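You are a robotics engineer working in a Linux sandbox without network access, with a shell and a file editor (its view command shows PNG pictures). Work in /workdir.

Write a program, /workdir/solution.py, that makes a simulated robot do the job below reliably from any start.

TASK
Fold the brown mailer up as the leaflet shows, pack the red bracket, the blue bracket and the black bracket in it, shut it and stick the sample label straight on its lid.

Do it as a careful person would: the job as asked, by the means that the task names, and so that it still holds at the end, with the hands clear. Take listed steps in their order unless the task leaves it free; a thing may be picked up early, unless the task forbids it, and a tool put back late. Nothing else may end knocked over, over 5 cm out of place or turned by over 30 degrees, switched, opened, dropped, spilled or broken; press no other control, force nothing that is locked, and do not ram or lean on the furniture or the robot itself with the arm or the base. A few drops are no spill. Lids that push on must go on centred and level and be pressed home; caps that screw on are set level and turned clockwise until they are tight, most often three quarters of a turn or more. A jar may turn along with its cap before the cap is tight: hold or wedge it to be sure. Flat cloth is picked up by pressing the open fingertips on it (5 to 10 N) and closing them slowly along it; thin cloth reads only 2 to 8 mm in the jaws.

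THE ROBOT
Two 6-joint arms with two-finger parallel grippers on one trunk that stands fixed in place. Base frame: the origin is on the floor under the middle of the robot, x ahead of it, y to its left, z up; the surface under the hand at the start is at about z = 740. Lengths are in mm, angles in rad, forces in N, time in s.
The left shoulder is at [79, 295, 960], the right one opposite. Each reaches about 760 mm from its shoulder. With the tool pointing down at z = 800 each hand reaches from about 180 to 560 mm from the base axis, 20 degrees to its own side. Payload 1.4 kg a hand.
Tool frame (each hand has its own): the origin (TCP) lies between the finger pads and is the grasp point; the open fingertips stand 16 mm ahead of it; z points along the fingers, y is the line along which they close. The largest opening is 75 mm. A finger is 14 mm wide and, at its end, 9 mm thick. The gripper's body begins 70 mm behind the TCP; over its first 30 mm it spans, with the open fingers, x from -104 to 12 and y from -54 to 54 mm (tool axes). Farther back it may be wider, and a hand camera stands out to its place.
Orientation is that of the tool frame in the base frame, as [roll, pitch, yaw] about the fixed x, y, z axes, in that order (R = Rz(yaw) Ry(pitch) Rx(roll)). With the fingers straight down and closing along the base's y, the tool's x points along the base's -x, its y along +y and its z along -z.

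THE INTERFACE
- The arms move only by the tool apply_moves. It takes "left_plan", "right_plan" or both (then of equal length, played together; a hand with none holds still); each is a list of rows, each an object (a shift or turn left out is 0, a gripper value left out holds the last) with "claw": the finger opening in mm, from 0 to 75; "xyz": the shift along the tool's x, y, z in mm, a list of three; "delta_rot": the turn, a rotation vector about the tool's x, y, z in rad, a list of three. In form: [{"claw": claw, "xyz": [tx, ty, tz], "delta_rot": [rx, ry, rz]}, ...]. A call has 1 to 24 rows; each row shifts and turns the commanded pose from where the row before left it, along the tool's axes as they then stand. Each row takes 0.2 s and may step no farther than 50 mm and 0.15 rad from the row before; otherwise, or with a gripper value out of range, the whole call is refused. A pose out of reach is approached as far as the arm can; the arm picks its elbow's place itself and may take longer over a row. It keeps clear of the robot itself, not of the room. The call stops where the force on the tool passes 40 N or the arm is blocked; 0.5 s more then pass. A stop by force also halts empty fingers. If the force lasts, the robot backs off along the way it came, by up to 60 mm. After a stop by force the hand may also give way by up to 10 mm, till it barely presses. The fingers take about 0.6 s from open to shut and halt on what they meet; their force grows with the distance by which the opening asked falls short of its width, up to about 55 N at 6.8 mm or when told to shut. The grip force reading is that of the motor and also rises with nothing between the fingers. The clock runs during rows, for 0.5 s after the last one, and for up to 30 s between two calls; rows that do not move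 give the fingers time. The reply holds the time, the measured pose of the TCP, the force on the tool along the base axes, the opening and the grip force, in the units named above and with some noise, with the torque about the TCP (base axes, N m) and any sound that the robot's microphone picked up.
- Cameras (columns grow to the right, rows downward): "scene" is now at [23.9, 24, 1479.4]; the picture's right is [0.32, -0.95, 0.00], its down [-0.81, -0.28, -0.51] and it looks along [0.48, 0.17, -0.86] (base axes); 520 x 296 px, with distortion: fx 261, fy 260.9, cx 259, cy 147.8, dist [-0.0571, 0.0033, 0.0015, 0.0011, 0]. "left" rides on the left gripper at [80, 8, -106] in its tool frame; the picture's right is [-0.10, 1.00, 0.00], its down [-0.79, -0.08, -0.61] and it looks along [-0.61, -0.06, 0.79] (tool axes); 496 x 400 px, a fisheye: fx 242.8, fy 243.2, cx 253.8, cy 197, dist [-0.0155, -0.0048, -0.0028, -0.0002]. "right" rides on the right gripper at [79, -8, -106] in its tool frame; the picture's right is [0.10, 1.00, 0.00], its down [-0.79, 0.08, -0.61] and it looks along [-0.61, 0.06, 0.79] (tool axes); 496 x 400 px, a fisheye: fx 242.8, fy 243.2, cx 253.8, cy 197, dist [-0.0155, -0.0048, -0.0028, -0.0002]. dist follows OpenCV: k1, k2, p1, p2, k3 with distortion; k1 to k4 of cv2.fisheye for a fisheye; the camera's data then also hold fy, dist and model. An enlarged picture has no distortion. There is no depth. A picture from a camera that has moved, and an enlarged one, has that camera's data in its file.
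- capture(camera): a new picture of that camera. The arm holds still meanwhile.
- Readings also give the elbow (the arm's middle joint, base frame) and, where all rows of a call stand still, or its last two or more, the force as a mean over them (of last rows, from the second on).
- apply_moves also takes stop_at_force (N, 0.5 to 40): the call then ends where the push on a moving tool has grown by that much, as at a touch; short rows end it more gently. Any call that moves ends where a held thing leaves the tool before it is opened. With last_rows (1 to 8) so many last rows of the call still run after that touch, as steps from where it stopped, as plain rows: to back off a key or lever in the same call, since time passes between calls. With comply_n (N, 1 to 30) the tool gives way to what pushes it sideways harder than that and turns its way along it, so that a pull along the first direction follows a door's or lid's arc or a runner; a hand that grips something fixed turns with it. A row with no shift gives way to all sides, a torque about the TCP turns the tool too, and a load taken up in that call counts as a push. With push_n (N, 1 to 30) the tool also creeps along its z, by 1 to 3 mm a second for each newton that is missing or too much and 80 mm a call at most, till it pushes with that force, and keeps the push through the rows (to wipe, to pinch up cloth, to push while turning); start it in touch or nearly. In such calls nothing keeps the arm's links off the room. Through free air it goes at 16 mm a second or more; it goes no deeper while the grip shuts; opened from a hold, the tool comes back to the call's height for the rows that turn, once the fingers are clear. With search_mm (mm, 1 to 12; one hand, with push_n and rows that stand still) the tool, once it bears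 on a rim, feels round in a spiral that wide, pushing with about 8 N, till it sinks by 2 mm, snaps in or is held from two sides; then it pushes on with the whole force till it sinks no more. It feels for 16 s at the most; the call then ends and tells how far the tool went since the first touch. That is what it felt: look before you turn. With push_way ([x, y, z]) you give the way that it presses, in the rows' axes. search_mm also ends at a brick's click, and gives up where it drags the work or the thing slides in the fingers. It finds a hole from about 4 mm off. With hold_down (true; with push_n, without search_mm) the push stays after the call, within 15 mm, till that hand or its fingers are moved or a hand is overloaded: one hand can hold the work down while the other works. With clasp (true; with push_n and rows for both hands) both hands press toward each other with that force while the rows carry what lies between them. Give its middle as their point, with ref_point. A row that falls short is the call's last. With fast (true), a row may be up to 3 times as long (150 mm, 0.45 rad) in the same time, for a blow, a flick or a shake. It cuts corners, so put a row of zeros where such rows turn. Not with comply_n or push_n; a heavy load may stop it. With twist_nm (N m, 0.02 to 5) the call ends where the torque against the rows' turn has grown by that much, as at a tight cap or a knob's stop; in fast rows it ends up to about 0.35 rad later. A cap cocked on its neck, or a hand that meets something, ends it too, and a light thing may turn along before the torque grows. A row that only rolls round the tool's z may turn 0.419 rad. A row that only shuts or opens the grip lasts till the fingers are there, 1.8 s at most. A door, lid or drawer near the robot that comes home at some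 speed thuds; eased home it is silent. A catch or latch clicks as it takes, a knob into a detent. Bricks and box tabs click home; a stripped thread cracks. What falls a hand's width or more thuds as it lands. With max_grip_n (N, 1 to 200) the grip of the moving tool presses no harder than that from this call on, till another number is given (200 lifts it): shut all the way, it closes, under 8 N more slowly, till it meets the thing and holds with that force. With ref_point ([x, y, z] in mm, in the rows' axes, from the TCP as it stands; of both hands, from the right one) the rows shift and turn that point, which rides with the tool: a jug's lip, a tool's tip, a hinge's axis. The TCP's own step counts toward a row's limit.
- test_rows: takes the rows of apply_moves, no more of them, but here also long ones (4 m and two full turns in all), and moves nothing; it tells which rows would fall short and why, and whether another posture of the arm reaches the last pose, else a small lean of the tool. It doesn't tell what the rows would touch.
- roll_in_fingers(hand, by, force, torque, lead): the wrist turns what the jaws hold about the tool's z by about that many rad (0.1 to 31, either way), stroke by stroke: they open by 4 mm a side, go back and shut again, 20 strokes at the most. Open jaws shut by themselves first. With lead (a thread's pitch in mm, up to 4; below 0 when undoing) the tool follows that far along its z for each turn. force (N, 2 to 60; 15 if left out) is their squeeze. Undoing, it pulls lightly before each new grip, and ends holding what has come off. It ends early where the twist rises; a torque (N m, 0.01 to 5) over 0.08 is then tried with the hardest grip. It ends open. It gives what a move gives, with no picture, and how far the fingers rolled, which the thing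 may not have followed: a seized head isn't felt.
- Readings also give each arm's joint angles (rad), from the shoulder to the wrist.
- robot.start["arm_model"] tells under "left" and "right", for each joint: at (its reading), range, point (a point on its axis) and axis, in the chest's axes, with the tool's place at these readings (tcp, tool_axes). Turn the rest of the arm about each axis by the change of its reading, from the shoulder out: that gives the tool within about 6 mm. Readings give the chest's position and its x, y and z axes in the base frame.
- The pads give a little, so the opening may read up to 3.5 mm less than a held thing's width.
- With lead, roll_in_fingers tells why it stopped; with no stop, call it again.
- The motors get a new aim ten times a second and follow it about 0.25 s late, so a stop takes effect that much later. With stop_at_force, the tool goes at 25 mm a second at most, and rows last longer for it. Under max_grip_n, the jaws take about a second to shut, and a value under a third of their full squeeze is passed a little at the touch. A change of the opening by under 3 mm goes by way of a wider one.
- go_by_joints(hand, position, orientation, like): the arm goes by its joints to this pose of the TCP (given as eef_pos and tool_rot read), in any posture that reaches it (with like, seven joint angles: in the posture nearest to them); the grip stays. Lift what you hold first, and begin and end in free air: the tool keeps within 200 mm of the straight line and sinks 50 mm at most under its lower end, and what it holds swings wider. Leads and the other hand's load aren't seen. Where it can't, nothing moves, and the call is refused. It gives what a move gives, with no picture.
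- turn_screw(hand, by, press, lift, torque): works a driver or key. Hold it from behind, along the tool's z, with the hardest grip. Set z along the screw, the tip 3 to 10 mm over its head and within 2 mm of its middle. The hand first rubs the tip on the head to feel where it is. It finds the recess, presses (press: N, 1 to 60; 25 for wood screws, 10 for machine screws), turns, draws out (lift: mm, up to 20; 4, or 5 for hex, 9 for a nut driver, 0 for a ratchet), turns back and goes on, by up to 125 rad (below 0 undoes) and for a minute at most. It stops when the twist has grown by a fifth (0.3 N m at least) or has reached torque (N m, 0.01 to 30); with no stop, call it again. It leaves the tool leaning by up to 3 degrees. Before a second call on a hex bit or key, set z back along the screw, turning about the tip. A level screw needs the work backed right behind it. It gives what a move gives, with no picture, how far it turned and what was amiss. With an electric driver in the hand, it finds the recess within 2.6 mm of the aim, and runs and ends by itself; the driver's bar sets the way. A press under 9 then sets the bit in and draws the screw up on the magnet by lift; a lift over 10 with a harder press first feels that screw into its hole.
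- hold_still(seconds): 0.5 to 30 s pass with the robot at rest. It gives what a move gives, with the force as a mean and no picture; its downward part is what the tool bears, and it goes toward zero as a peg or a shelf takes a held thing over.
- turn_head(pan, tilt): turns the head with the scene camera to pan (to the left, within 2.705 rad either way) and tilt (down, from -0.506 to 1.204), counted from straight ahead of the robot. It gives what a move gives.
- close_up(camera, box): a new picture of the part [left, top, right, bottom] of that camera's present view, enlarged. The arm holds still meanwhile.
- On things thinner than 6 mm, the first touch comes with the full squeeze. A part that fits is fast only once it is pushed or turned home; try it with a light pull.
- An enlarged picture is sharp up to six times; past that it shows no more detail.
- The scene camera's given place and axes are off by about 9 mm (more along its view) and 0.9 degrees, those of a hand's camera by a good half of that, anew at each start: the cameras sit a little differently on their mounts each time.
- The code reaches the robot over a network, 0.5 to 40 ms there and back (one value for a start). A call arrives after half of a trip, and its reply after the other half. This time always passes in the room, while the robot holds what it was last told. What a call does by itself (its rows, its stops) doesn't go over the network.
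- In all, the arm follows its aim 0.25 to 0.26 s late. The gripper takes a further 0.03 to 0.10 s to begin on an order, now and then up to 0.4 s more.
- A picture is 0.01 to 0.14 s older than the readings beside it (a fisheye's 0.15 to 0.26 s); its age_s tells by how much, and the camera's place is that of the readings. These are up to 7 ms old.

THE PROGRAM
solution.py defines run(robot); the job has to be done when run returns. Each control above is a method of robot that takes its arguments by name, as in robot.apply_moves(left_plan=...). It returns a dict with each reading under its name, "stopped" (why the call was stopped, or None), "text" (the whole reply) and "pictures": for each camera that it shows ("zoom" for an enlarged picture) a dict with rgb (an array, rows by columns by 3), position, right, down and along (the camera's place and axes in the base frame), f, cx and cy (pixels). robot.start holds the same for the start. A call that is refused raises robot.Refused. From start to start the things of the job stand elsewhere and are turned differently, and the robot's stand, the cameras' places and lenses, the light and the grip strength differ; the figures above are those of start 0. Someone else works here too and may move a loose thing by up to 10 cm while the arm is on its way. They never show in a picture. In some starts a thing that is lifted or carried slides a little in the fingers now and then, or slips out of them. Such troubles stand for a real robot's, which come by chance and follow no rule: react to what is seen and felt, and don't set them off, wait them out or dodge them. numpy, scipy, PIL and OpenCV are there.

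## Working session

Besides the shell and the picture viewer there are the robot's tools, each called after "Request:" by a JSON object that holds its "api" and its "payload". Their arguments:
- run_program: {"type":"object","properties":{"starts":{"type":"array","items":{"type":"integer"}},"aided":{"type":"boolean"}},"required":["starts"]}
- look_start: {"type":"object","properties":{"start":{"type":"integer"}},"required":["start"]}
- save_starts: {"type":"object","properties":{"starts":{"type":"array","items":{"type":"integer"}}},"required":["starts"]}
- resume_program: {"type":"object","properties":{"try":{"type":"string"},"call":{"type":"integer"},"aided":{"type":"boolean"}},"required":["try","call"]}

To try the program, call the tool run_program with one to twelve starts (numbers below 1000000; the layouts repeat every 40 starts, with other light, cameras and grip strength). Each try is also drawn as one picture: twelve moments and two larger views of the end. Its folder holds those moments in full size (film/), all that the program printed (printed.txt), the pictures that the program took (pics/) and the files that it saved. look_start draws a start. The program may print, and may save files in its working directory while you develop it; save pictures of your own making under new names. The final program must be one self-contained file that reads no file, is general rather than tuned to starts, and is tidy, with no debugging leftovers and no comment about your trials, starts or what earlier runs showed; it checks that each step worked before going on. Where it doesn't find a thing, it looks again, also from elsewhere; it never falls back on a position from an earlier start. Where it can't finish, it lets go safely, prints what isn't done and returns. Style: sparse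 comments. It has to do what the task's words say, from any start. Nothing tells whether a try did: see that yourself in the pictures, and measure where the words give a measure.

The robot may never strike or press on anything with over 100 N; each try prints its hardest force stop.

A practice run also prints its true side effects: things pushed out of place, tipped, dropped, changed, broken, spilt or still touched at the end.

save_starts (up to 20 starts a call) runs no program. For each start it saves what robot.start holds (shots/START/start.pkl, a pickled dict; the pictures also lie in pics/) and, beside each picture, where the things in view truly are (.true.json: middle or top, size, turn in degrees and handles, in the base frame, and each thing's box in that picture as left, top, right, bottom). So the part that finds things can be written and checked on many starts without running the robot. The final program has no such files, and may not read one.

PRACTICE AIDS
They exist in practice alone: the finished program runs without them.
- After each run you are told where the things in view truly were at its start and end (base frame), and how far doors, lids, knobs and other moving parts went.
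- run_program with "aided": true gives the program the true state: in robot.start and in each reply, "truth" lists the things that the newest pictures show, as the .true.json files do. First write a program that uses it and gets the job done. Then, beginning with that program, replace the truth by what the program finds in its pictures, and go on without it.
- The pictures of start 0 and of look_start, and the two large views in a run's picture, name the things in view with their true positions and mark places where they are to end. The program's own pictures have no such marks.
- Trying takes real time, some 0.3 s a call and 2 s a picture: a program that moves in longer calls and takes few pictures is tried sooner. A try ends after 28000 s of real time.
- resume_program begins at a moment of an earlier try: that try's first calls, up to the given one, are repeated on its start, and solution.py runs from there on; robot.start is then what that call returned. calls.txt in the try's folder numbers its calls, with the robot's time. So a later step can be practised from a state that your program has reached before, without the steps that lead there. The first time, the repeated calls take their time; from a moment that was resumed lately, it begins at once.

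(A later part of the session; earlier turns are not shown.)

Request:
{"api": "run_program", "payload": {"starts": [46,59,49,44,78,42,56,52,40,47,53,76], "aided": true}}

```text
start 46: the program ran to its end; ended at 1633 s after 885 calls; force stops 0; side effects: none; picture: runs/131_start46/film.png
truly, at the start (base frame, mm): brown mailer middle [451.0, 53.0, 741.0], turned -86.0 degrees; red bracket middle [473.0, -246.0, 758.0], turned -1.0 degrees; brown mailer inside top [455.0, 53.0, 743.0], turned -86.0 degrees; blue bracket middle [364.0, -201.0, 758.0], turned 106.0 degrees; black bracket middle [401.0, -269.0, 758.0], turned -48.0 degrees; sample label middle [614.0, -165.0, 815.0], turned -74.0 degrees; pallet bracket middle [420.0, -373.0, 762.0], turned -93.0 degrees; brown mailer front wall middle [367.0, 46.0, 741.0], turned to 0.0 degrees (shut 90.0, open 0.0); pallet bracket middle [420.0, -427.0, 762.0], turned -90.0 degrees; brown mailer left front ear middle [359.0, 161.0, 741.0], turned to -0.0 degrees (shut 90.0, open 0.0); brown mailer right front ear middle [376.0, -68.0, 741.0], turned to -0.0 degrees (shut 90.0, open 0.0); pallet bracket middle [520.0, -373.0, 762.0], turned -88.0 degrees; shallow bracket tray middle [470.0, -427.0, 747.0], turned -90.0 degrees; pallet bracket middle [420.0, -481.0, 762.0], turned -87.0 degrees; brown mailer right inner wall middle [466.0, -134.0, 741.0], turned to 0.0 degrees (shut 90.0, open 0.0); pallet bracket middle [520.0, -427.0, 762.0], turned -92.0 degrees
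truly, at the end (base frame, mm): brown mailer middle [391.0, 10.0, 741.0], turned -103.0 degrees; sample label middle [381.0, -11.0, 799.0], turned -104.0 degrees; pallet bracket middle [420.0, -373.0, 762.0], turned -93.0 degrees; pallet bracket middle [420.0, -427.0, 762.0], turned -90.0 degrees; pallet bracket middle [420.0, -481.0, 762.0], turned -87.0 degrees; shallow bracket tray middle [470.0, -427.0, 747.0], turned -90.0 degrees; brown mailer left wall top middle [412.0, 98.0, 800.0], turned to 81.9 degrees (shut 90.0, open 0.0); pallet bracket middle [520.0, -373.0, 762.0], turned -88.0 degrees; brown mailer right wall top middle [371.0, -78.0, 800.0], turned to 81.5 degrees (shut 90.0, open 0.0); brown mailer left front ear middle [379.0, 105.0, 771.0], turned to 89.5 degrees (shut 90.0, open 0.0); pallet bracket middle [520.0, -427.0, 762.0], turned -92.0 degrees; brown mailer left outer wall middle [412.0, 101.0, 771.0], turned to 89.5 degrees (shut 90.0, open 0.0); brown mailer right outer wall middle [370.0, -81.0, 771.0], turned to 89.6 degrees (shut 90.0, open 0.0); brown mailer left inner wall middle [411.0, 94.0, 772.0], turned to 97.3 degrees (shut 90.0, open 0.0); brown mailer right front ear middle [338.0, -70.0, 771.0], turned to 89.5 degrees (shut 90.0, open 0.0); brown mailer right inner wall middle [371.0, -74.0, 772.0], turned to 97.7 degrees (shut 90.0, open 0.0)
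truly, parts that move: brown mailer front wall turns from 90 (shut) to 0 (open) degrees: 0 at the start, 0 to 146 on the way, 86 at the end; brown mailer left front ear turns from 90 (shut) to 0 (open) degrees: -0 at the start, -26.7 to 146.4 on the way, 89.5 at the end; brown mailer right front ear turns from 90 (shut) to 0 (open) degrees: -0 at the start, -26.7 to 132.2 on the way, 89.5 at the end; brown mailer right inner wall turns from 90 (shut) to 0 (open) degrees: 0 at the start, -3.9 to 100.1 on the way, 97.7 at the end; brown mailer right wall top turns from 90 (shut) to 0 (open) degrees: 0 at the start, -0.5 to 98.6 on the way, 81.5 at the end; brown mailer left inner wall turns from 90 (shut) to 0 (open) degrees: 0 at the start, -5.9 to 106 on the way, 97.3 at the end; brown mailer left wall top turns from 90 (shut) to 0 (open) degrees: 0 at the start, 0 to 96.8 on the way, 81.9 at the end; brown mailer left outer wall turns from 90 (shut) to 0 (open) degrees: -0 at the start, -0 to 90.5 on the way, 89.5 at the end

start 59: the program ran to its end; ended at 1199 s after 628 calls; force stops 0; side effects: none; picture: runs/131_start59/film.png
truly, at the start (base frame, mm): brown mailer middle [438.0, 272.0, 741.0], turned 53.0 degrees; red bracket middle [323.0, 24.0, 758.0], turned -176.0 degrees; brown mailer inside top [435.0, 274.0, 743.0], turned 53.0 degrees; blue bracket middle [432.0, 50.0, 758.0], turned -67.0 degrees; black bracket middle [338.0, -126.0, 758.0], turned 156.0 degrees; sample label middle [495.0, -103.0, 815.0], turned -57.0 degrees; brown mailer left back ear middle [302.0, 231.0, 741.0], turned to 0.0 degrees (shut 90.0, open 0.0); brown mailer left inner wall middle [325.0, 123.0, 741.0], turned to 0.0 degrees (shut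 90.0, open 0.0); brown mailer left outer wall middle [364.0, 174.0, 741.0], turned to -0.0 degrees (shut 90.0, open 0.0); brown mailer left lid wing middle [240.0, 292.0, 741.0], turned to 0.0 degrees (shut 90.0, open 0.0); brown mailer back wall middle [370.0, 323.0, 741.0], turned to -0.0 degrees (shut 90.0, open 0.0); brown mailer left wall top middle [344.0, 148.0, 741.0], turned to 0.0 degrees (shut 90.0, open 0.0); pallet bracket middle [370.0, -223.0, 762.0], turned -93.0 degrees; brown mailer lid middle [303.0, 374.0, 741.0], turned to -0.0 degrees (shut 90.0, open 0.0); brown mailer left front ear middle [436.0, 129.0, 741.0], turned to -0.0 degrees (shut 90.0, open 0.0); label feeder middle [531.0, -80.0, 777.0], turned -57.0 degrees
truly, at the end (base frame, mm): brown mailer middle [328.0, 58.0, 741.0], turned -80.0 degrees; red bracket middle [264.0, -105.0, 758.0], turned 94.0 degrees; brown mailer inside top [332.0, 59.0, 743.0], turned -80.0 degrees; blue bracket middle [421.0, -157.0, 758.0], turned -77.0 degrees; black bracket middle [315.0, -174.0, 758.0], turned 87.0 degrees; sample label middle [495.0, -104.0, 815.0], turned -57.0 degrees; brown mailer left lid wing middle [376.0, 172.0, 855.0], turned to -0.3 degrees (shut 90.0, open 0.0); brown mailer tuck flap middle [401.0, 71.0, 934.0], turned to -1.3 degrees (shut 90.0, open 0.0); pallet bracket middle [370.0, -331.0, 762.0], turned -87.0 degrees; brown mailer left wall top middle [313.0, 147.0, 800.0], turned to 81.2 degrees (shut 90.0, open 0.0); pallet bracket middle [370.0, -277.0, 762.0], turned -90.0 degrees; pallet bracket middle [370.0, -223.0, 762.0], turned -93.0 degrees; brown mailer left back ear middle [346.0, 153.0, 771.0], turned to 89.5 degrees (shut 90.0, open 0.0); brown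 mailer left outer wall middle [312.0, 150.0, 771.0], turned to 89.5 degrees (shut 90.0, open 0.0); brown mailer left inner wall middle [313.0, 143.0, 772.0], turned to 98.0 degrees (shut 90.0, open 0.0); brown mailer lid middle [394.0, 70.0, 854.0], turned to 0.5 degrees (shut 90.0, open 0.0)
truly, parts that move: brown mailer left back ear turns from 90 (shut) to 0 (open) degrees: 0 at the start, -27.2 to 141.3 on the way, 89.5 at the end; brown mailer left inner wall turns from 90 (shut) to 0 (open) degrees: 0 at the start, -5.7 to 106.4 on the way, 98 at the end; brown mailer left outer wall turns from 90 (shut) to 0 (open) degrees: -0 at the start, -0 to 90.4 on the way, 89.5 at the end; brown mailer left lid wing turns from 90 (shut) to 0 (open) degrees: 0 at the start, -0.3 to 11.6 on the way, -0.3 at the end; brown mailer back wall turns from 90 (shut) to 0 (open) degrees: -0 at the start, -0.9 to 147.4 on the way, 84.6 at the end; brown mailer left wall top turns from 90 (shut) to 0 (open) degrees: 0 at the start, -0.1 to 92.5 on the way, 81.2 at the end; brown mailer lid turns from 90 (shut) to 0 (open) degrees: -0 at the start, -0.8 to 1 on the way, 0.5 at the end; brown mailer left front ear turns from 90 (shut) to 0 (open) degrees: -0 at the start, -18.1 to 145.3 on the way, 89.5 at the end

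start 49: the program ran to its end; ended at 1472 s after 784 calls; force stops 0; side effects: none; picture: runs/131_start49/film.png
truly, at the start (base frame, mm): brown mailer middle [477.0, 277.0, 741.0], turned -74.0 degrees; red bracket middle [448.0, -11.0, 758.0], turned -116.0 degrees; brown mailer inside top [481.0, 278.0, 743.0], turned -74.0 degrees; blue bracket middle [401.0, -157.0, 758.0], turned -39.0 degrees; black bracket middle [646.0, -160.0, 758.0], turned 95.0 degrees; sample label middle [625.0, -52.0, 815.0], turned -94.0 degrees; brown mailer front wall middle [395.0, 254.0, 741.0], turned to 0.0 degrees (shut 90.0, open 0.0); brown mailer right front ear middle [427.0, 144.0, 741.0], turned to -0.0 degrees (shut 90.0, open 0.0); brown mailer left front ear middle [365.0, 365.0, 741.0], turned to -0.0 degrees (shut 90.0, open 0.0); brown mailer right outer wall middle [510.0, 159.0, 741.0], turned to -0.0 degrees (shut 90.0, open 0.0); pallet bracket middle [470.0, -273.0, 762.0], turned -93.0 degrees; brown mailer right wall top middle [518.0, 128.0, 741.0], turned to 0.0 degrees (shut 90.0, open 0.0); brown mailer right inner wall middle [527.0, 97.0, 741.0], turned to 0.0 degrees (shut 90.0, open 0.0); brown mailer left outer wall middle [444.0, 395.0, 741.0], turned to -0.0 degrees (shut 90.0, open 0.0); pallet bracket middle [470.0, -327.0, 762.0], turned -90.0 degrees; brown mailer back wall middle [559.0, 300.0, 741.0], turned to -0.0 degrees (shut 90.0, open 0.0)
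truly, at the end (base frame, mm): brown mailer middle [439.0, -13.0, 741.0], turned -108.0 degrees; sample label middle [426.0, -38.0, 799.0], turned -111.0 degrees; pallet bracket middle [470.0, -327.0, 762.0], turned -90.0 degrees; pallet bracket middle [470.0, -381.0, 762.0], turned -87.0 degrees; pallet bracket middle [470.0, -273.0, 762.0], turned -93.0 degrees; brown mailer right wall top middle [410.0, -99.0, 800.0], turned to 79.4 degrees (shut 90.0, open 0.0); shallow bracket tray middle [520.0, -327.0, 747.0], turned -90.0 degrees; brown mailer right outer wall middle [409.0, -102.0, 771.0], turned to 89.6 degrees (shut 90.0, open 0.0); brown mailer right front ear middle [378.0, -88.0, 771.0], turned to 89.5 degrees (shut 90.0, open 0.0); brown mailer right inner wall middle [411.0, -95.0, 772.0], turned to 99.8 degrees (shut 90.0, open 0.0); brown mailer right lid wing middle [417.0, -87.0, 776.0], turned to 103.2 degrees (shut 90.0, open 0.0); pallet bracket middle [570.0, -327.0, 762.0], turned -92.0 degrees; pallet bracket middle [570.0, -381.0, 762.0], turned -89.0 degrees; pallet bracket middle [570.0, -273.0, 762.0], turned -88.0 degrees; brown mailer left wall top middle [467.0, 73.0, 800.0], turned to 86.5 degrees (shut 90.0, open 0.0); brown mailer left front ear middle [435.0, 83.0, 771.0], turned to 89.5 degrees (shut 90.0, open 0.0)
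truly, parts that move: brown mailer front wall turns from 90 (shut) to 0 (open) degrees: 0 at the start, 0 to 145.8 on the way, 86 at the end; brown mailer right front ear turns from 90 (shut) to 0 (open) degrees: -0 at the start, -21.2 to 134.6 on the way, 89.5 at the end; brown mailer left front ear turns from 90 (shut) to 0 (open) degrees: -0 at the start, -21.2 to 136.7 on the way, 89.5 at the end; brown mailer right outer wall turns from 90 (shut) to 0 (open) degrees: -0 at the start, -0.2 to 90.4 on the way, 89.6 at the end; brown mailer right wall top turns from 90 (shut) to 0 (open) degrees: 0 at the start, -0.4 to 89.8 on the way, 79.4 at the end; brown mailer right inner wall turns from 90 (shut) to 0 (open) degrees: 0 at the start, -1.6 to 110.5 on the way, 99.8 at the end; brown mailer left outer wall turns from 90 (shut) to 0 (open) degrees: -0 at the start, -0 to 90.4 on the way, 89.5 at the end; brown mailer back wall turns from 90 (shut) to 0 (open) degrees: -0 at the start, -0.5 to 146.4 on the way, 88.8 at the end

start 44: the program ran to its end; ended at 2019 s after 1138 calls; force stops 0; side effects: none; picture: runs/131_start44/film.png
truly, at the start (base frame, mm): brown mailer middle [465.0, 251.0, 741.0], turned -92.0 degrees; red bracket middle [360.0, 16.0, 758.0], turned -96.0 degrees; brown mailer inside top [469.0, 250.0, 743.0], turned -92.0 degrees; blue bracket middle [370.0, -50.0, 758.0], turned 73.0 degrees; black bracket middle [460.0, -139.0, 758.0], turned 37.0 degrees; sample label middle [590.0, -102.0, 815.0], turned -70.0 degrees; brown mailer front wall middle [380.0, 254.0, 741.0], turned to 0.0 degrees (shut 90.0, open 0.0); brown mailer right front ear middle [377.0, 139.0, 741.0], turned to -0.0 degrees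 (shut 90.0, open 0.0); brown mailer right outer wall middle [461.0, 128.0, 741.0], turned to -0.0 degrees (shut 90.0, open 0.0); brown mailer right wall top middle [459.0, 96.0, 741.0], turned to 0.0 degrees (shut 90.0, open 0.0); brown mailer left front ear middle [385.0, 368.0, 741.0], turned to -0.0 degrees (shut 90.0, open 0.0); brown mailer right inner wall middle [458.0, 64.0, 741.0], turned to 0.0 degrees (shut 90.0, open 0.0); pallet bracket middle [420.0, -381.0, 762.0], turned -87.0 degrees; brown mailer back wall middle [550.0, 248.0, 741.0], turned to -0.0 degrees (shut 90.0, open 0.0); brown mailer right back ear middle [545.0, 133.0, 741.0], turned to 0.0 degrees (shut 90.0, open 0.0); pallet bracket middle [420.0, -327.0, 762.0], turned -90.0 degrees
truly, at the end (base frame, mm): brown mailer middle [465.0, 82.0, 741.0], turned -89.0 degrees; red bracket middle [377.0, -180.0, 758.0], turned -90.0 degrees; brown mailer inside top [469.0, 82.0, 743.0], turned -89.0 degrees; blue bracket middle [386.0, -99.0, 758.0], turned 91.0 degrees; black bracket middle [448.0, -132.0, 750.0], turned -170.0 degrees; sample label middle [590.0, -102.0, 815.0], turned -70.0 degrees; pallet bracket middle [420.0, -327.0, 762.0], turned -90.0 degrees; pallet bracket middle [420.0, -381.0, 762.0], turned -87.0 degrees; pallet bracket middle [420.0, -273.0, 762.0], turned -93.0 degrees; brown mailer left lid wing middle [534.0, 186.0, 855.0], turned to 0.1 degrees (shut 90.0, open 0.0); shallow bracket tray middle [470.0, -327.0, 747.0], turned -90.0 degrees; brown mailer left wall top middle [464.0, 172.0, 800.0], turned to 82.4 degrees (shut 90.0, open 0.0); brown mailer left front ear middle [430.0, 172.0, 772.0], turned to 89.4 degrees (shut 90.0, open 0.0); pallet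 bracket middle [520.0, -327.0, 762.0], turned -92.0 degrees; pallet bracket middle [520.0, -381.0, 762.0], turned -89.0 degrees; pallet bracket middle [520.0, -273.0, 762.0], turned -88.0 degrees
truly, parts that move: brown mailer front wall turns from 90 (shut) to 0 (open) degrees: 0 at the start, 0 to 146.1 on the way, 84 at the end; brown mailer right front ear turns from 90 (shut) to 0 (open) degrees: -0 at the start, -21.9 to 134.7 on the way, 82.2 at the end; brown mailer right outer wall turns from 90 (shut) to 0 (open) degrees: -0 at the start, -0 to 93 on the way, 52.3 at the end; brown mailer right wall top turns from 90 (shut) to 0 (open) degrees: 0 at the start, -0.6 to 83.7 on the way, 28.3 at the end; brown mailer left front ear turns from 90 (shut) to 0 (open) degrees: -0 at the start, -21.9 to 140.6 on the way, 89.4 at the end; brown mailer right inner wall turns from 90 (shut) to 0 (open) degrees: 0 at the start, -2 to 120.4 on the way, 67.1 at the end; brown mailer back wall turns from 90 (shut) to 0 (open) degrees: -0 at the start, -1.2 to 145.8 on the way, 83.7 at the end; brown mailer right back ear turns from 90 (shut) to 0 (open) degrees: 0 at the start, -31.9 to 145.6 on the way, 85.5 at the end

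start 78: the program ran to its end; ended at 1864 s after 1023 calls; force stops 0; side effects: none; picture: runs/131_start78/film.png
truly, at the start (base frame, mm): brown mailer middle [404.0, 88.0, 741.0], turned -58.0 degrees; red bracket middle [316.0, -170.0, 758.0], turned -11.0 degrees; brown mailer inside top [407.0, 90.0, 743.0], turned -58.0 degrees; blue bracket middle [440.0, -279.0, 758.0], turned -141.0 degrees; black bracket middle [407.0, -167.0, 758.0], turned 7.0 degrees; sample label middle [572.0, -117.0, 815.0], turned -94.0 degrees; brown mailer left front ear middle [272.0, 141.0, 741.0], turned to -0.0 degrees (shut 90.0, open 0.0); brown mailer front wall middle [331.0, 43.0, 741.0], turned to 0.0 degrees (shut 90.0, open 0.0); pallet bracket middle [370.0, -373.0, 762.0], turned -93.0 degrees; brown mailer left outer wall middle [339.0, 192.0, 741.0], turned to -0.0 degrees (shut 90.0, open 0.0); brown mailer left wall top middle [322.0, 220.0, 741.0], turned to 0.0 degrees (shut 90.0, open 0.0); pallet bracket middle [470.0, -373.0, 762.0], turned -88.0 degrees; pallet bracket middle [370.0, -427.0, 762.0], turned -90.0 degrees; brown mailer left inner wall middle [305.0, 247.0, 741.0], turned to 0.0 degrees (shut 90.0, open 0.0); shallow bracket tray middle [420.0, -427.0, 747.0], turned -90.0 degrees; brown mailer left back ear middle [415.0, 230.0, 741.0], turned to 0.0 degrees (shut 90.0, open 0.0)
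truly, at the end (base frame, mm): brown mailer middle [372.0, -23.0, 741.0], turned -106.0 degrees; sample label middle [360.0, -43.0, 799.0], turned -106.0 degrees; pallet bracket middle [370.0, -373.0, 762.0], turned -93.0 degrees; pallet bracket middle [370.0, -427.0, 762.0], turned -90.0 degrees; brown mailer right wall top middle [347.0, -110.0, 800.0], turned to 79.9 degrees (shut 90.0, open 0.0); pallet bracket middle [370.0, -481.0, 762.0], turned -87.0 degrees; pallet bracket middle [470.0, -373.0, 762.0], turned -88.0 degrees; shallow bracket tray middle [420.0, -427.0, 747.0], turned -90.0 degrees; pallet bracket middle [470.0, -427.0, 762.0], turned -92.0 degrees; brown mailer right outer wall middle [346.0, -113.0, 771.0], turned to 89.6 degrees (shut 90.0, open 0.0); brown mailer right inner wall middle [348.0, -106.0, 772.0], turned to 99.3 degrees (shut 90.0, open 0.0); brown mailer right front ear middle [313.0, -100.0, 772.0], turned to 89.5 degrees (shut 90.0, open 0.0); brown mailer right lid wing middle [352.0, -98.0, 776.0], turned to 103.2 degrees (shut 90.0, open 0.0); pallet bracket middle [470.0, -481.0, 762.0], turned -89.0 degrees; brown mailer left wall top middle [397.0, 64.0, 800.0], turned to 83.4 degrees (shut 90.0, open 0.0); brown mailer left front ear middle [363.0, 73.0, 772.0], turned to 89.7 degrees (shut 90.0, open 0.0)
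truly, parts that move: brown mailer left front ear turns from 90 (shut) to 0 (open) degrees: -0 at the start, -28.6 to 145.5 on the way, 89.7 at the end; brown mailer front wall turns from 90 (shut) to 0 (open) degrees: 0 at the start, 0 to 147.2 on the way, 83.5 at the end; brown mailer left outer wall turns from 90 (shut) to 0 (open) degrees: -0 at the start, -0 to 90.6 on the way, 89.5 at the end; brown mailer left wall top turns from 90 (shut) to 0 (open) degrees: 0 at the start, -0.1 to 98.3 on the way, 83.4 at the end; brown mailer left inner wall turns from 90 (shut) to 0 (open) degrees: 0 at the start, -6.1 to 106.7 on the way, 95.8 at the end; brown mailer left back ear turns from 90 (shut) to 0 (open) degrees: 0 at the start, -25.1 to 151.4 on the way, 89.5 at the end; brown mailer right front ear turns from 90 (shut) to 0 (open) degrees: -0 at the start, -28.6 to 139.8 on the way, 89.5 at the end; brown mailer right inner wall turns from 90 (shut) to 0 (open) degrees: 0 at the start, -4.4 to 109.7 on the way, 99.3 at the end

start 42: the program ran to its end; ended at 2015 s after 1157 calls; force stops 0; side effects: none; picture: runs/131_start42/film.png
truly, at the start (base frame, mm): brown mailer middle [447.0, 358.0, 741.0], turned -94.0 degrees; red bracket middle [392.0, -94.0, 758.0], turned -6.0 degrees; brown mailer inside top [451.0, 358.0, 743.0], turned -94.0 degrees; blue bracket middle [465.0, 75.0, 758.0], turned -50.0 degrees; black bracket middle [352.0, 83.0, 758.0], turned 161.0 degrees; sample label middle [627.0, 105.0, 815.0], turned -123.0 degrees; brown mailer right front ear middle [356.0, 249.0, 741.0], turned to -0.0 degrees (shut 90.0, open 0.0); brown mailer front wall middle [362.0, 363.0, 741.0], turned to 0.0 degrees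 (shut 90.0, open 0.0); brown mailer right outer wall middle [439.0, 236.0, 741.0], turned to -0.0 degrees (shut 90.0, open 0.0); brown mailer right wall top middle [437.0, 203.0, 741.0], turned to 0.0 degrees (shut 90.0, open 0.0); brown mailer right inner wall middle [435.0, 172.0, 741.0], turned to 0.0 degrees (shut 90.0, open 0.0); brown mailer left front ear middle [371.0, 478.0, 741.0], turned to -0.0 degrees (shut 90.0, open 0.0); pallet bracket middle [420.0, -223.0, 762.0], turned -93.0 degrees; brown mailer right back ear middle [524.0, 238.0, 741.0], turned to 0.0 degrees (shut 90.0, open 0.0); brown mailer left outer wall middle [455.0, 480.0, 741.0], turned to -0.0 degrees (shut 90.0, open 0.0); brown mailer back wall middle [533.0, 352.0, 741.0], turned to -0.0 degrees (shut 90.0, open 0.0)
truly, at the end (base frame, mm): brown mailer middle [431.0, 232.0, 741.0], turned -69.0 degrees; red bracket middle [374.0, -121.0, 758.0], turned -90.0 degrees; brown mailer inside top [435.0, 234.0, 743.0], turned -69.0 degrees; blue bracket middle [471.0, -138.0, 758.0], turned -89.0 degrees; black bracket middle [504.0, -78.0, 758.0], turned 91.0 degrees; sample label middle [627.0, 105.0, 815.0], turned -123.0 degrees; brown mailer tuck flap middle [497.0, 257.0, 934.0], turned to -0.6 degrees (shut 90.0, open 0.0); brown mailer left lid wing middle [455.0, 351.0, 855.0], turned to 0.2 degrees (shut 90.0, open 0.0); brown mailer left wall top middle [400.0, 317.0, 800.0], turned to 88.3 degrees (shut 90.0, open 0.0); brown mailer lid middle [491.0, 255.0, 854.0], turned to 0.1 degrees (shut 90.0, open 0.0); brown mailer left outer wall middle [398.0, 320.0, 771.0], turned to 89.5 degrees (shut 90.0, open 0.0); brown mailer left inner wall middle [401.0, 313.0, 771.0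], turned to 91.0 degrees (shut 90.0, open 0.0); brown mailer front wall middle [377.0, 212.0, 770.0], turned to 86.1 degrees (shut 90.0, open 0.0); pallet bracket middle [420.0, -331.0, 762.0], turned -87.0 degrees; pallet bracket middle [420.0, -277.0, 762.0], turned -90.0 degrees; pallet bracket middle [420.0, -223.0, 762.0], turned -93.0 degrees
truly, parts that move: brown mailer right front ear turns from 90 (shut) to 0 (open) degrees: -0 at the start, -32.1 to 124.8 on the way, 83.6 at the end; brown mailer front wall turns from 90 (shut) to 0 (open) degrees: 0 at the start, 0 to 147.9 on the way, 86.1 at the end; brown mailer right outer wall turns from 90 (shut) to 0 (open) degrees: -0 at the start, -1.5 to 91.4 on the way, 51.3 at the end; brown mailer right wall top turns from 90 (shut) to 0 (open) degrees: 0 at the start, -0.8 to 60.2 on the way, 27.4 at the end; brown mailer right inner wall turns from 90 (shut) to 0 (open) degrees: 0 at the start, -0.1 to 132.2 on the way, 70.9 at the end; brown mailer left front ear turns from 90 (shut) to 0 (open) degrees: -0 at the start, -32.1 to 129.3 on the way, 89.5 at the end; brown mailer right back ear turns from 90 (shut) to 0 (open) degrees: 0 at the start, -29.1 to 144.8 on the way, 84.8 at the end; brown mailer left outer wall turns from 90 (shut) to 0 (open) degrees: -0 at the start, -0 to 90.7 on the way, 89.5 at the end

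start 56: the program ran to its end; ended at 2383 s after 1248 calls; force stops 2, the hardest at 40 N; side effects: none; picture: runs/131_start56/film.png
truly, at the start (base frame, mm): brown mailer middle [478.0, 246.0, 741.0], turned -131.0 degrees; red bracket middle [532.0, -75.0, 758.0], turned -164.0 degrees; brown mailer inside top [481.0, 243.0, 743.0], turned -131.0 degrees; blue bracket middle [468.0, -211.0, 758.0], turned 18.0 degrees; black bracket middle [440.0, -72.0, 758.0], turned -155.0 degrees; sample label middle [678.0, -155.0, 815.0], turned -101.0 degrees; brown mailer right wall top middle [377.0, 128.0, 741.0], turned to 0.0 degrees (shut 90.0, open 0.0); brown mailer right front ear middle [339.0, 214.0, 741.0], turned to -0.0 degrees (shut 90.0, open 0.0); brown mailer right outer wall middle [398.0, 153.0, 741.0], turned to -0.0 degrees (shut 90.0, open 0.0); brown mailer right inner wall middle [356.0, 104.0, 741.0], turned to 0.0 degrees (shut 90.0, open 0.0); brown mailer right back ear middle [467.0, 104.0, 741.0], turned to 0.0 degrees (shut 90.0, open 0.0); brown mailer front wall middle [413.0, 301.0, 741.0], turned to 0.0 degrees (shut 90.0, open 0.0); brown mailer back wall middle [543.0, 190.0, 741.0], turned to -0.0 degrees (shut 90.0, open 0.0); pallet bracket middle [470.0, -427.0, 762.0], turned -90.0 degrees; pallet bracket middle [470.0, -481.0, 762.0], turned -87.0 degrees; brown mailer right lid wing middle [539.0, 56.0, 741.0], turned to 0.0 degrees (shut 90.0, open 0.0)
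truly, at the end (base frame, mm): brown mailer middle [478.0, 127.0, 741.0], turned -96.0 degrees; red bracket middle [534.0, -76.0, 758.0], turned -166.0 degrees; brown mailer inside top [482.0, 126.0, 743.0], turned -96.0 degrees; blue bracket middle [468.0, -211.0, 758.0], turned 18.0 degrees; black bracket middle [411.0, -140.0, 758.0], turned -54.0 degrees; sample label middle [678.0, -155.0, 815.0], turned -101.0 degrees; brown mailer left inner wall middle [489.0, 231.0, 808.0], turned to 75.6 degrees (shut 90.0, open 0.0); brown mailer left wall top middle [492.0, 255.0, 791.0], turned to 23.1 degrees (shut 90.0, open 0.0); brown mailer left front ear middle [454.0, 223.0, 771.0], turned to 83.3 degrees (shut 90.0, open 0.0); brown mailer left lid wing middle [558.0, 217.0, 856.0], turned to 40.6 degrees (shut 90.0, open 0.0); pallet bracket middle [470.0, -373.0, 762.0], turned -93.0 degrees; pallet bracket middle [470.0, -427.0, 762.0], turned -90.0 degrees; brown mailer left outer wall middle [490.0, 237.0, 765.0], turned to 53.2 degrees (shut 90.0, open 0.0); brown mailer front wall middle [419.0, 133.0, 770.0], turned to 85.3 degrees (shut 90.0, open 0.0); pallet bracket middle [470.0, -481.0, 762.0], turned -87.0 degrees; brown mailer tuck flap middle [581.0, 116.0, 929.0], turned to -1.3 degrees (shut 90.0, open 0.0)
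truly, parts that move: brown mailer right wall top turns from 90 (shut) to 0 (open) degrees: 0 at the start, -0.1 to 2.4 on the way, 0.4 at the end; brown mailer right front ear turns from 90 (shut) to 0 (open) degrees: -0 at the start, -30 to -0 on the way, -13.7 at the end; brown mailer right outer wall turns from 90 (shut) to 0 (open) degrees: -0 at the start, -0 to 24.7 on the way, 9.1 at the end; brown mailer right inner wall turns from 90 (shut) to 0 (open) degrees: 0 at the start, -0.1 to 2.1 on the way, 0.5 at the end; brown mailer right back ear turns from 90 (shut) to 0 (open) degrees: 0 at the start, -31.6 to 12.8 on the way, -14.7 at the end; brown mailer front wall turns from 90 (shut) to 0 (open) degrees: 0 at the start, 0 to 147.5 on the way, 85.3 at the end; brown mailer back wall turns from 90 (shut) to 0 (open) degrees: -0 at the start, -0.7 to 146.1 on the way, 77 at the end; brown mailer right lid wing turns from 90 (shut) to 0 (open) degrees: 0 at the start, -20.8 to 6.1 on the way, -8 at the end

start 52: the program ran to its end; ended at 2295 s after 1217 calls; force stops 1, the hardest at 40 N; side effects: none; picture: runs/131_start52/film.png
truly, at the start (base frame, mm): brown mailer middle [531.0, 77.0, 741.0], turned 11.0 degrees; red bracket middle [478.0, -102.0, 758.0], turned -43.0 degrees; brown mailer inside top [530.0, 81.0, 743.0], turned 11.0 degrees; blue bracket middle [538.0, -336.0, 758.0], turned 37.0 degrees; black bracket middle [399.0, -252.0, 758.0], turned 38.0 degrees; sample label middle [617.0, -220.0, 815.0], turned -89.0 degrees; brown mailer left inner wall middle [347.0, 41.0, 741.0], turned to 0.0 degrees (shut 90.0, open 0.0); brown mailer left back ear middle [402.0, 138.0, 741.0], turned to 0.0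 degrees (shut 90.0, open 0.0); brown mailer left wall top middle [379.0, 47.0, 741.0], turned to 0.0 degrees (shut 90.0, open 0.0); brown mailer left outer wall middle [410.0, 54.0, 741.0], turned to -0.0 degrees (shut 90.0, open 0.0); pallet bracket middle [420.0, -531.0, 762.0], turned -87.0 degrees; brown mailer left lid wing middle [396.0, 225.0, 741.0], turned to 0.0 degrees (shut 90.0, open 0.0); pallet bracket middle [420.0, -477.0, 762.0], turned -90.0 degrees; brown mailer left front ear middle [434.0, -28.0, 741.0], turned to -0.0 degrees (shut 90.0, open 0.0); pallet bracket middle [420.0, -423.0, 762.0], turned -93.0 degrees; brown mailer back wall middle [514.0, 161.0, 741.0], turned to -0.0 degrees (shut 90.0, open 0.0)
truly, at the end (base frame, mm): brown mailer middle [424.0, 144.0, 741.0], turned -95.0 degrees; red bracket middle [478.0, -102.0, 758.0], turned -43.0 degrees; brown mailer inside top [428.0, 144.0, 743.0], turned -95.0 degrees; blue bracket middle [538.0, -336.0, 758.0], turned 37.0 degrees; black bracket middle [399.0, -252.0, 758.0], turned 38.0 degrees; sample label middle [617.0, -220.0, 815.0], turned -89.0 degrees; brown mailer left lid wing middle [501.0, 241.0, 855.0], turned to 0.4 degrees (shut 90.0, open 0.0); brown mailer tuck flap middle [503.0, 138.0, 933.0], turned to 0.0 degrees (shut 90.0, open 0.0); brown mailer left front ear middle [371.0, 263.0, 769.0], turned to -8.5 degrees (shut 90.0, open 0.0); brown mailer lid middle [493.0, 138.0, 854.0], turned to -0.8 degrees (shut 90.0, open 0.0); pallet bracket middle [420.0, -423.0, 762.0], turned -93.0 degrees; brown mailer left inner wall middle [439.0, 330.0, 742.0], turned to 0.7 degrees (shut 90.0, open 0.0); brown mailer left wall top middle [436.0, 298.0, 742.0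], turned to 0.9 degrees (shut 90.0, open 0.0); brown mailer front wall middle [365.0, 149.0, 770.0], turned to 84.3 degrees (shut 90.0, open 0.0); brown mailer left outer wall middle [434.0, 266.0, 741.0], turned to -0.0 degrees (shut 90.0, open 0.0); brown mailer left back ear middle [496.0, 253.0, 769.0], turned to -8.9 degrees (shut 90.0, open 0.0)
truly, parts that move: brown mailer left inner wall turns from 90 (shut) to 0 (open) degrees: 0 at the start, -0.1 to 1 on the way, 0.7 at the end; brown mailer left back ear turns from 90 (shut) to 0 (open) degrees: 0 at the start, -23.9 to 0.5 on the way, -8.9 at the end; brown mailer left wall top turns from 90 (shut) to 0 (open) degrees: 0 at the start, -0.1 to 1 on the way, 0.9 at the end; brown mailer left outer wall turns from 90 (shut) to 0 (open) degrees: -0 at the start, -0.1 to 5.5 on the way, -0 at the end; brown mailer left lid wing turns from 90 (shut) to 0 (open) degrees: 0 at the start, 0 to 1.4 on the way, 0.4 at the end; brown mailer left front ear turns from 90 (shut) to 0 (open) degrees: -0 at the start, -23.4 to 0.1 on the way, -8.5 at the end; brown mailer back wall turns from 90 (shut) to 0 (open) degrees: -0 at the start, -0.1 to 146.3 on the way, 83.9 at the end; brown mailer tuck flap turns from 90 (shut) to 0 (open) degrees: -0 at the start, -0 to -0 on the way, 0 at the end

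start 40: the program ran to its end; ended at 1449 s after 798 calls; force stops 0; side effects: none; picture: runs/131_start40/film.png
truly, at the start (base frame, mm): brown mailer middle [455.0, 314.0, 741.0], turned -106.0 degrees; red bracket middle [673.0, -123.0, 758.0], turned -148.0 degrees; brown mailer inside top [459.0, 313.0, 743.0], turned -106.0 degrees; blue bracket middle [384.0, 12.0, 758.0], turned -72.0 degrees; black bracket middle [460.0, -182.0, 758.0], turned 123.0 degrees; sample label middle [463.0, -66.0, 815.0], turned -83.0 degrees; brown mailer right front ear middle [342.0, 228.0, 741.0], turned to -0.0 degrees (shut 90.0, open 0.0); brown mailer right outer wall middle [421.0, 197.0, 741.0], turned to -0.0 degrees (shut 90.0, open 0.0); brown mailer front wall middle [373.0, 338.0, 741.0], turned to 0.0 degrees (shut 90.0, open 0.0); brown mailer right wall top middle [411.0, 166.0, 741.0], turned to 0.0 degrees (shut 90.0, open 0.0); pallet bracket middle [420.0, -381.0, 762.0], turned -87.0 degrees; brown mailer right inner wall middle [402.0, 135.0, 741.0], turned to 0.0 degrees (shut 90.0, open 0.0); pallet bracket middle [420.0, -327.0, 762.0], turned -90.0 degrees; brown mailer right back ear middle [503.0, 180.0, 741.0], turned to 0.0 degrees (shut 90.0, open 0.0); brown mailer back wall middle [537.0, 290.0, 741.0], turned to -0.0 degrees (shut 90.0, open 0.0); pallet bracket middle [420.0, -273.0, 762.0], turned -93.0 degrees
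truly, at the end (base frame, mm): brown mailer middle [380.0, 219.0, 741.0], turned -100.0 degrees; red bracket middle [673.0, -123.0, 758.0], turned -148.0 degrees; brown mailer inside top [384.0, 219.0, 743.0], turned -100.0 degrees; blue bracket middle [371.0, -166.0, 758.0], turned -50.0 degrees; black bracket middle [460.0, -182.0, 758.0], turned 123.0 degrees; sample label middle [429.0, -106.0, 740.0], turned -172.0 degrees; brown mailer tuck flap middle [461.0, 206.0, 933.0], turned to -0.0 degrees (shut 90.0, open 0.0); brown mailer left lid wing middle [467.0, 309.0, 854.0], turned to -0.1 degrees (shut 90.0, open 0.0); brown mailer left wall top middle [395.0, 308.0, 800.0], turned to 76.6 degrees (shut 90.0, open 0.0); brown mailer lid middle [450.0, 207.0, 854.0], turned to -1.5 degrees (shut 90.0, open 0.0); brown mailer left front ear middle [363.0, 314.0, 770.0], turned to 89.5 degrees (shut 90.0, open 0.0); brown mailer left inner wall middle [394.0, 304.0, 773.0], turned to 102.5 degrees (shut 90.0, open 0.0); brown mailer left outer wall middle [395.0, 311.0, 771.0], turned to 89.6 degrees (shut 90.0, open 0.0); brown mailer front wall middle [323.0, 229.0, 770.0], turned to 87.9 degrees (shut 90.0, open 0.0); brown mailer left back ear middle [429.0, 302.0, 772.0], turned to 89.5 degrees (shut 90.0, open 0.0); pallet bracket middle [420.0, -327.0, 762.0], turned -90.0 degrees
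truly, parts that move: brown mailer right front ear turns from 90 (shut) to 0 (open) degrees: -0 at the start, -23.5 to 134.6 on the way, 78.8 at the end; brown mailer right outer wall turns from 90 (shut) to 0 (open) degrees: -0 at the start, -0 to 10 on the way, 0.5 at the end; brown mailer front wall turns from 90 (shut) to 0 (open) degrees: 0 at the start, 0 to 144.8 on the way, 87.9 at the end; brown mailer right wall top turns from 90 (shut) to 0 (open) degrees: 0 at the start, -0.4 to 1.2 on the way, 0.6 at the end; brown mailer right inner wall turns from 90 (shut) to 0 (open) degrees: 0 at the start, -0.1 to 1.2 on the way, 0.6 at the end; brown mailer right back ear turns from 90 (shut) to 0 (open) degrees: 0 at the start, -30.5 to 150.4 on the way, 88.4 at the end; brown mailer back wall turns from 90 (shut) to 0 (open) degrees: -0 at the start, -0.9 to 146.9 on the way, 83.3 at the end; brown mailer left front ear turns from 90 (shut) to 0 (open) degrees: -0 at the start, -23.5 to 139.2 on the way, 89.5 at the end

start 47: the program ran to its end; ended at 1617 s after 880 calls; force stops 0; side effects: none; picture: runs/131_start47/film.png
truly, at the start (base frame, mm): brown mailer middle [503.0, 136.0, 741.0], turned -20.0 degrees; red bracket middle [361.0, 7.0, 758.0], turned 73.0 degrees; brown mailer inside top [504.0, 139.0, 743.0], turned -20.0 degrees; blue bracket middle [453.0, -27.0, 758.0], turned 80.0 degrees; black bracket middle [357.0, -282.0, 758.0], turned 65.0 degrees; sample label middle [458.0, -154.0, 815.0], turned -122.0 degrees; brown mailer left front ear middle [366.0, 96.0, 741.0], turned to -0.0 degrees (shut 90.0, open 0.0); brown mailer left inner wall middle [328.0, 200.0, 741.0], turned to 0.0 degrees (shut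 90.0, open 0.0); brown mailer left wall top middle [358.0, 189.0, 741.0], turned to 0.0 degrees (shut 90.0, open 0.0); brown mailer left outer wall middle [388.0, 178.0, 741.0], turned to -0.0 degrees (shut 90.0, open 0.0); label feeder middle [494.0, -176.0, 777.0], turned -122.0 degrees; brown mailer left back ear middle [424.0, 254.0, 741.0], turned to 0.0 degrees (shut 90.0, open 0.0); brown mailer front wall middle [474.0, 56.0, 741.0], turned to 0.0 degrees (shut 90.0, open 0.0); brown mailer back wall middle [532.0, 216.0, 741.0], turned to -0.0 degrees (shut 90.0, open 0.0); pallet bracket middle [420.0, -373.0, 762.0], turned -93.0 degrees; brown mailer left lid wing middle [465.0, 331.0, 741.0], turned to 0.0 degrees (shut 90.0, open 0.0)
truly, at the end (base frame, mm): brown mailer middle [388.0, 26.0, 741.0], turned -80.0 degrees; red bracket middle [375.0, 70.0, 761.0], turned 99.0 degrees; brown mailer inside top [392.0, 27.0, 743.0], turned -80.0 degrees; blue bracket middle [394.0, -12.0, 761.0], turned 101.0 degrees; black bracket middle [392.0, 30.0, 761.0], turned 100.0 degrees; sample label middle [458.0, -154.0, 815.0], turned -122.0 degrees; pallet bracket middle [420.0, -373.0, 762.0], turned -93.0 degrees; brown mailer left lid wing middle [418.0, 110.0, 857.0], turned to 103.3 degrees (shut 90.0, open 0.0); pallet bracket middle [420.0, -427.0, 762.0], turned -90.0 degrees; brown mailer left wall top middle [372.0, 115.0, 800.0], turned to 82.9 degrees (shut 90.0, open 0.0); pallet bracket middle [420.0, -481.0, 762.0], turned -87.0 degrees; brown mailer tuck flap middle [437.0, 35.0, 925.0], turned to 53.1 degrees (shut 90.0, open 0.0); shallow bracket tray middle [470.0, -427.0, 747.0], turned -90.0 degrees; pallet bracket middle [520.0, -373.0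, 762.0], turned -88.0 degrees; brown mailer left outer wall middle [372.0, 119.0, 771.0], turned to 89.5 degrees (shut 90.0, open 0.0); label feeder middle [494.0, -176.0, 777.0], turned -122.0 degrees
truly, parts that move: brown mailer left front ear turns from 90 (shut) to 0 (open) degrees: -0 at the start, -21.5 to 141 on the way, 89.5 at the end; brown mailer left inner wall turns from 90 (shut) to 0 (open) degrees: 0 at the start, -6.9 to 110.2 on the way, 96.3 at the end; brown mailer left wall top turns from 90 (shut) to 0 (open) degrees: 0 at the start, -0.1 to 98 on the way, 82.9 at the end; brown mailer left outer wall turns from 90 (shut) to 0 (open) degrees: -0 at the start, -0 to 90.5 on the way, 89.5 at the end; brown mailer left back ear turns from 90 (shut) to 0 (open) degrees: 0 at the start, -24.3 to 148.1 on the way, 89.5 at the end; brown mailer front wall turns from 90 (shut) to 0 (open) degrees: 0 at the start, 0 to 145.9 on the way, 89.4 at the end; brown mailer back wall turns from 90 (shut) to 0 (open) degrees: -0 at the start, -0.2 to 146.5 on the way, 85.6 at the end; brown mailer left lid wing turns from 90 (shut) to 0 (open) degrees: 0 at the start, -1.1 to 172 on the way, 103.3 at the end

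start 53: the program ran to its end; ended at 141 s after 91 calls; force stops 0; side effects: none; picture: runs/131_start53/film.png
truly, at the start (base frame, mm): brown mailer middle [378.0, 186.0, 741.0], turned -81.0 degrees; red bracket middle [474.0, -72.0, 758.0], turned -11.0 degrees; brown mailer inside top [382.0, 187.0, 743.0], turned -81.0 degrees; blue bracket middle [312.0, -95.0, 758.0], turned -91.0 degrees; black bracket middle [350.0, -219.0, 758.0], turned 17.0 degrees; sample label middle [532.0, -51.0, 815.0], turned -83.0 degrees; pallet bracket middle [370.0, -431.0, 762.0], turned -87.0 degrees; pallet bracket middle [370.0, -377.0, 762.0], turned -90.0 degrees; brown mailer front wall middle [293.0, 174.0, 741.0], turned to 0.0 degrees (shut 90.0, open 0.0); brown mailer right front ear middle [312.0, 60.0, 741.0], turned to -0.0 degrees (shut 90.0, open 0.0); pallet bracket middle [370.0, -323.0, 762.0], turned -93.0 degrees; brown mailer right outer wall middle [396.0, 65.0, 741.0], turned to -0.0 degrees (shut 90.0, open 0.0); shallow bracket tray middle [420.0, -377.0, 747.0], turned -90.0 degrees; brown mailer right wall top middle [401.0, 33.0, 741.0], turned to 0.0 degrees (shut 90.0, open 0.0); pallet bracket middle [470.0, -431.0, 762.0], turned -89.0 degrees; brown mailer left front ear middle [277.0, 287.0, 741.0], turned to -0.0 degrees (shut 90.0, open 0.0)
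truly, at the end (base frame, mm): brown mailer middle [378.0, 186.0, 741.0], turned -81.0 degrees; red bracket middle [474.0, -72.0, 758.0], turned -11.0 degrees; brown mailer inside top [382.0, 187.0, 743.0], turned -81.0 degrees; blue bracket middle [312.0, -95.0, 758.0], turned -91.0 degrees; black bracket middle [350.0, -219.0, 758.0], turned 17.0 degrees; sample label middle [532.0, -51.0, 815.0], turned -83.0 degrees; pallet bracket middle [370.0, -323.0, 762.0], turned -93.0 degrees; pallet bracket middle [370.0, -377.0, 762.0], turned -90.0 degrees; pallet bracket middle [370.0, -431.0, 762.0], turned -87.0 degrees; brown mailer left wall top middle [355.0, 340.0, 741.0], turned to 0.0 degrees (shut 90.0, open 0.0); brown mailer left inner wall middle [350.0, 371.0, 741.0], turned to 0.0 degrees (shut 90.0, open 0.0); brown mailer left outer wall middle [359.0, 308.0, 741.0], turned to -0.0 degrees (shut 90.0, open 0.0); brown mailer left front ear middle [277.0, 287.0, 741.0], turned to -0.0 degrees (shut 90.0, open 0.0); shallow bracket tray middle [420.0, -377.0, 747.0], turned -90.0 degrees; pallet bracket middle [470.0, -323.0, 762.0], turned -88.0 degrees; pallet bracket middle [470.0, -377.0, 762.0], turned -92.0 degrees
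truly, parts that move: brown mailer front wall turns from 90 (shut) to 0 (open) degrees: 0 at the start, 0 to 0 on the way, 0 at the end; brown mailer right front ear turns from 90 (shut) to 0 (open) degrees: -0 at the start, -0 to -0 on the way, -0 at the end; brown mailer right outer wall turns from 90 (shut) to 0 (open) degrees: -0 at the start, -0 to -0 on the way, -0 at the end; brown mailer right wall top turns from 90 (shut) to 0 (open) degrees: 0 at the start, 0 to 0 on the way, 0 at the end; brown mailer left front ear turns from 90 (shut) to 0 (open) degrees: -0 at the start, -0 to -0 on the way, -0 at the end; brown mailer left wall top turns from 90 (shut) to 0 (open) degrees: 0 at the start, 0 to 0 on the way, 0 at the end; brown mailer left inner wall turns from 90 (shut) to 0 (open) degrees: 0 at the start, 0 to 0 on the way, 0 at the end; brown mailer left outer wall turns from 90 (shut) to 0 (open) degrees: -0 at the start, -0 to -0 on the way, -0 at the end

start 76: the program ran to its end; ended at 1354 s after 774 calls; force stops 0; side effects: none; picture: runs/131_start76/film.png
truly, at the start (base frame, mm): brown mailer middle [458.0, 269.0, 741.0], turned -71.0 degrees; red bracket middle [422.0, -191.0, 758.0], turned 90.0 degrees; brown mailer inside top [462.0, 270.0, 743.0], turned -71.0 degrees; blue bracket middle [647.0, 26.0, 758.0], turned 36.0 degrees; black bracket middle [378.0, -39.0, 758.0], turned -154.0 degrees; sample label middle [601.0, -104.0, 815.0], turned -82.0 degrees; brown mailer front wall middle [378.0, 241.0, 741.0], turned to 0.0 degrees (shut 90.0, open 0.0); brown mailer right front ear middle [416.0, 133.0, 741.0], turned to -0.0 degrees (shut 90.0, open 0.0); brown mailer right outer wall middle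 [498.0, 153.0, 741.0], turned to -0.0 degrees (shut 90.0, open 0.0); brown mailer right wall top middle [509.0, 122.0, 741.0], turned to 0.0 degrees (shut 90.0, open 0.0); brown mailer left front ear middle [341.0, 350.0, 741.0], turned to -0.0 degrees (shut 90.0, open 0.0); brown mailer right inner wall middle [519.0, 92.0, 741.0], turned to 0.0 degrees (shut 90.0, open 0.0); brown mailer back wall middle [539.0, 296.0, 741.0], turned to -0.0 degrees (shut 90.0, open 0.0); brown mailer left outer wall middle [418.0, 384.0, 741.0], turned to -0.0 degrees (shut 90.0, open 0.0); brown mailer right back ear middle [575.0, 187.0, 741.0], turned to 0.0 degrees (shut 90.0, open 0.0); pallet bracket middle [470.0, -381.0, 762.0], turned -87.0 degrees
truly, at the end (base frame, mm): brown mailer middle [403.0, 68.0, 741.0], turned -91.0 degrees; red bracket middle [424.0, 43.0, 761.0], turned 91.0 degrees; brown mailer inside top [407.0, 68.0, 743.0], turned -91.0 degrees; blue bracket middle [409.0, -2.0, 761.0], turned 94.0 degrees; black bracket middle [401.0, 110.0, 761.0], turned 85.0 degrees; sample label middle [601.0, -104.0, 815.0], turned -82.0 degrees; brown mailer left lid wing middle [470.0, 170.0, 855.0], turned to -0.7 degrees (shut 90.0, open 0.0); brown mailer left wall top middle [404.0, 158.0, 800.0], turned to 82.8 degrees (shut 90.0, open 0.0); brown mailer tuck flap middle [474.0, 67.0, 934.0], turned to -0.0 degrees (shut 90.0, open 0.0); pallet bracket middle [470.0, -327.0, 762.0], turned -90.0 degrees; pallet bracket middle [470.0, -381.0, 762.0], turned -87.0 degrees; pallet bracket middle [470.0, -273.0, 762.0], turned -93.0 degrees; brown mailer left outer wall middle [404.0, 161.0, 771.0], turned to 89.5 degrees (shut 90.0, open 0.0); brown mailer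 left inner wall middle [404.0, 154.0, 772.0], turned to 96.4 degrees (shut 90.0, open 0.0); brown mailer left back ear middle [438.0, 157.0, 771.0], turned to 89.5 degrees (shut 90.0, open 0.0); brown mailer lid middle [468.0, 67.0, 854.0], turned to -0.1 degrees (shut 90.0, open 0.0)
truly, parts that move: brown mailer front wall turns from 90 (shut) to 0 (open) degrees: 0 at the start, 0 to 144.5 on the way, 88.2 at the end; brown mailer right front ear turns from 90 (shut) to 0 (open) degrees: -0 at the start, -17.8 to 127.6 on the way, 89.5 at the end; brown mailer right outer wall turns from 90 (shut) to 0 (open) degrees: -0 at the start, -0.1 to 90.7 on the way, 89.5 at the end; brown mailer right wall top turns from 90 (shut) to 0 (open) degrees: 0 at the start, 0 to 96.9 on the way, 81.5 at the end; brown mailer left front ear turns from 90 (shut) to 0 (open) degrees: -0 at the start, -17.8 to 140.8 on the way, 89.5 at the end; brown mailer right inner wall turns from 90 (shut) to 0 (open) degrees: 0 at the start, -7.3 to 99.7 on the way, 97.7 at the end; brown mailer back wall turns from 90 (shut) to 0 (open) degrees: -0 at the start, -0 to 146.6 on the way, 85.8 at the end; brown mailer left outer wall turns from 90 (shut) to 0 (open) degrees: -0 at the start, -0 to 90.5 on the way, 89.5 at the end
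```

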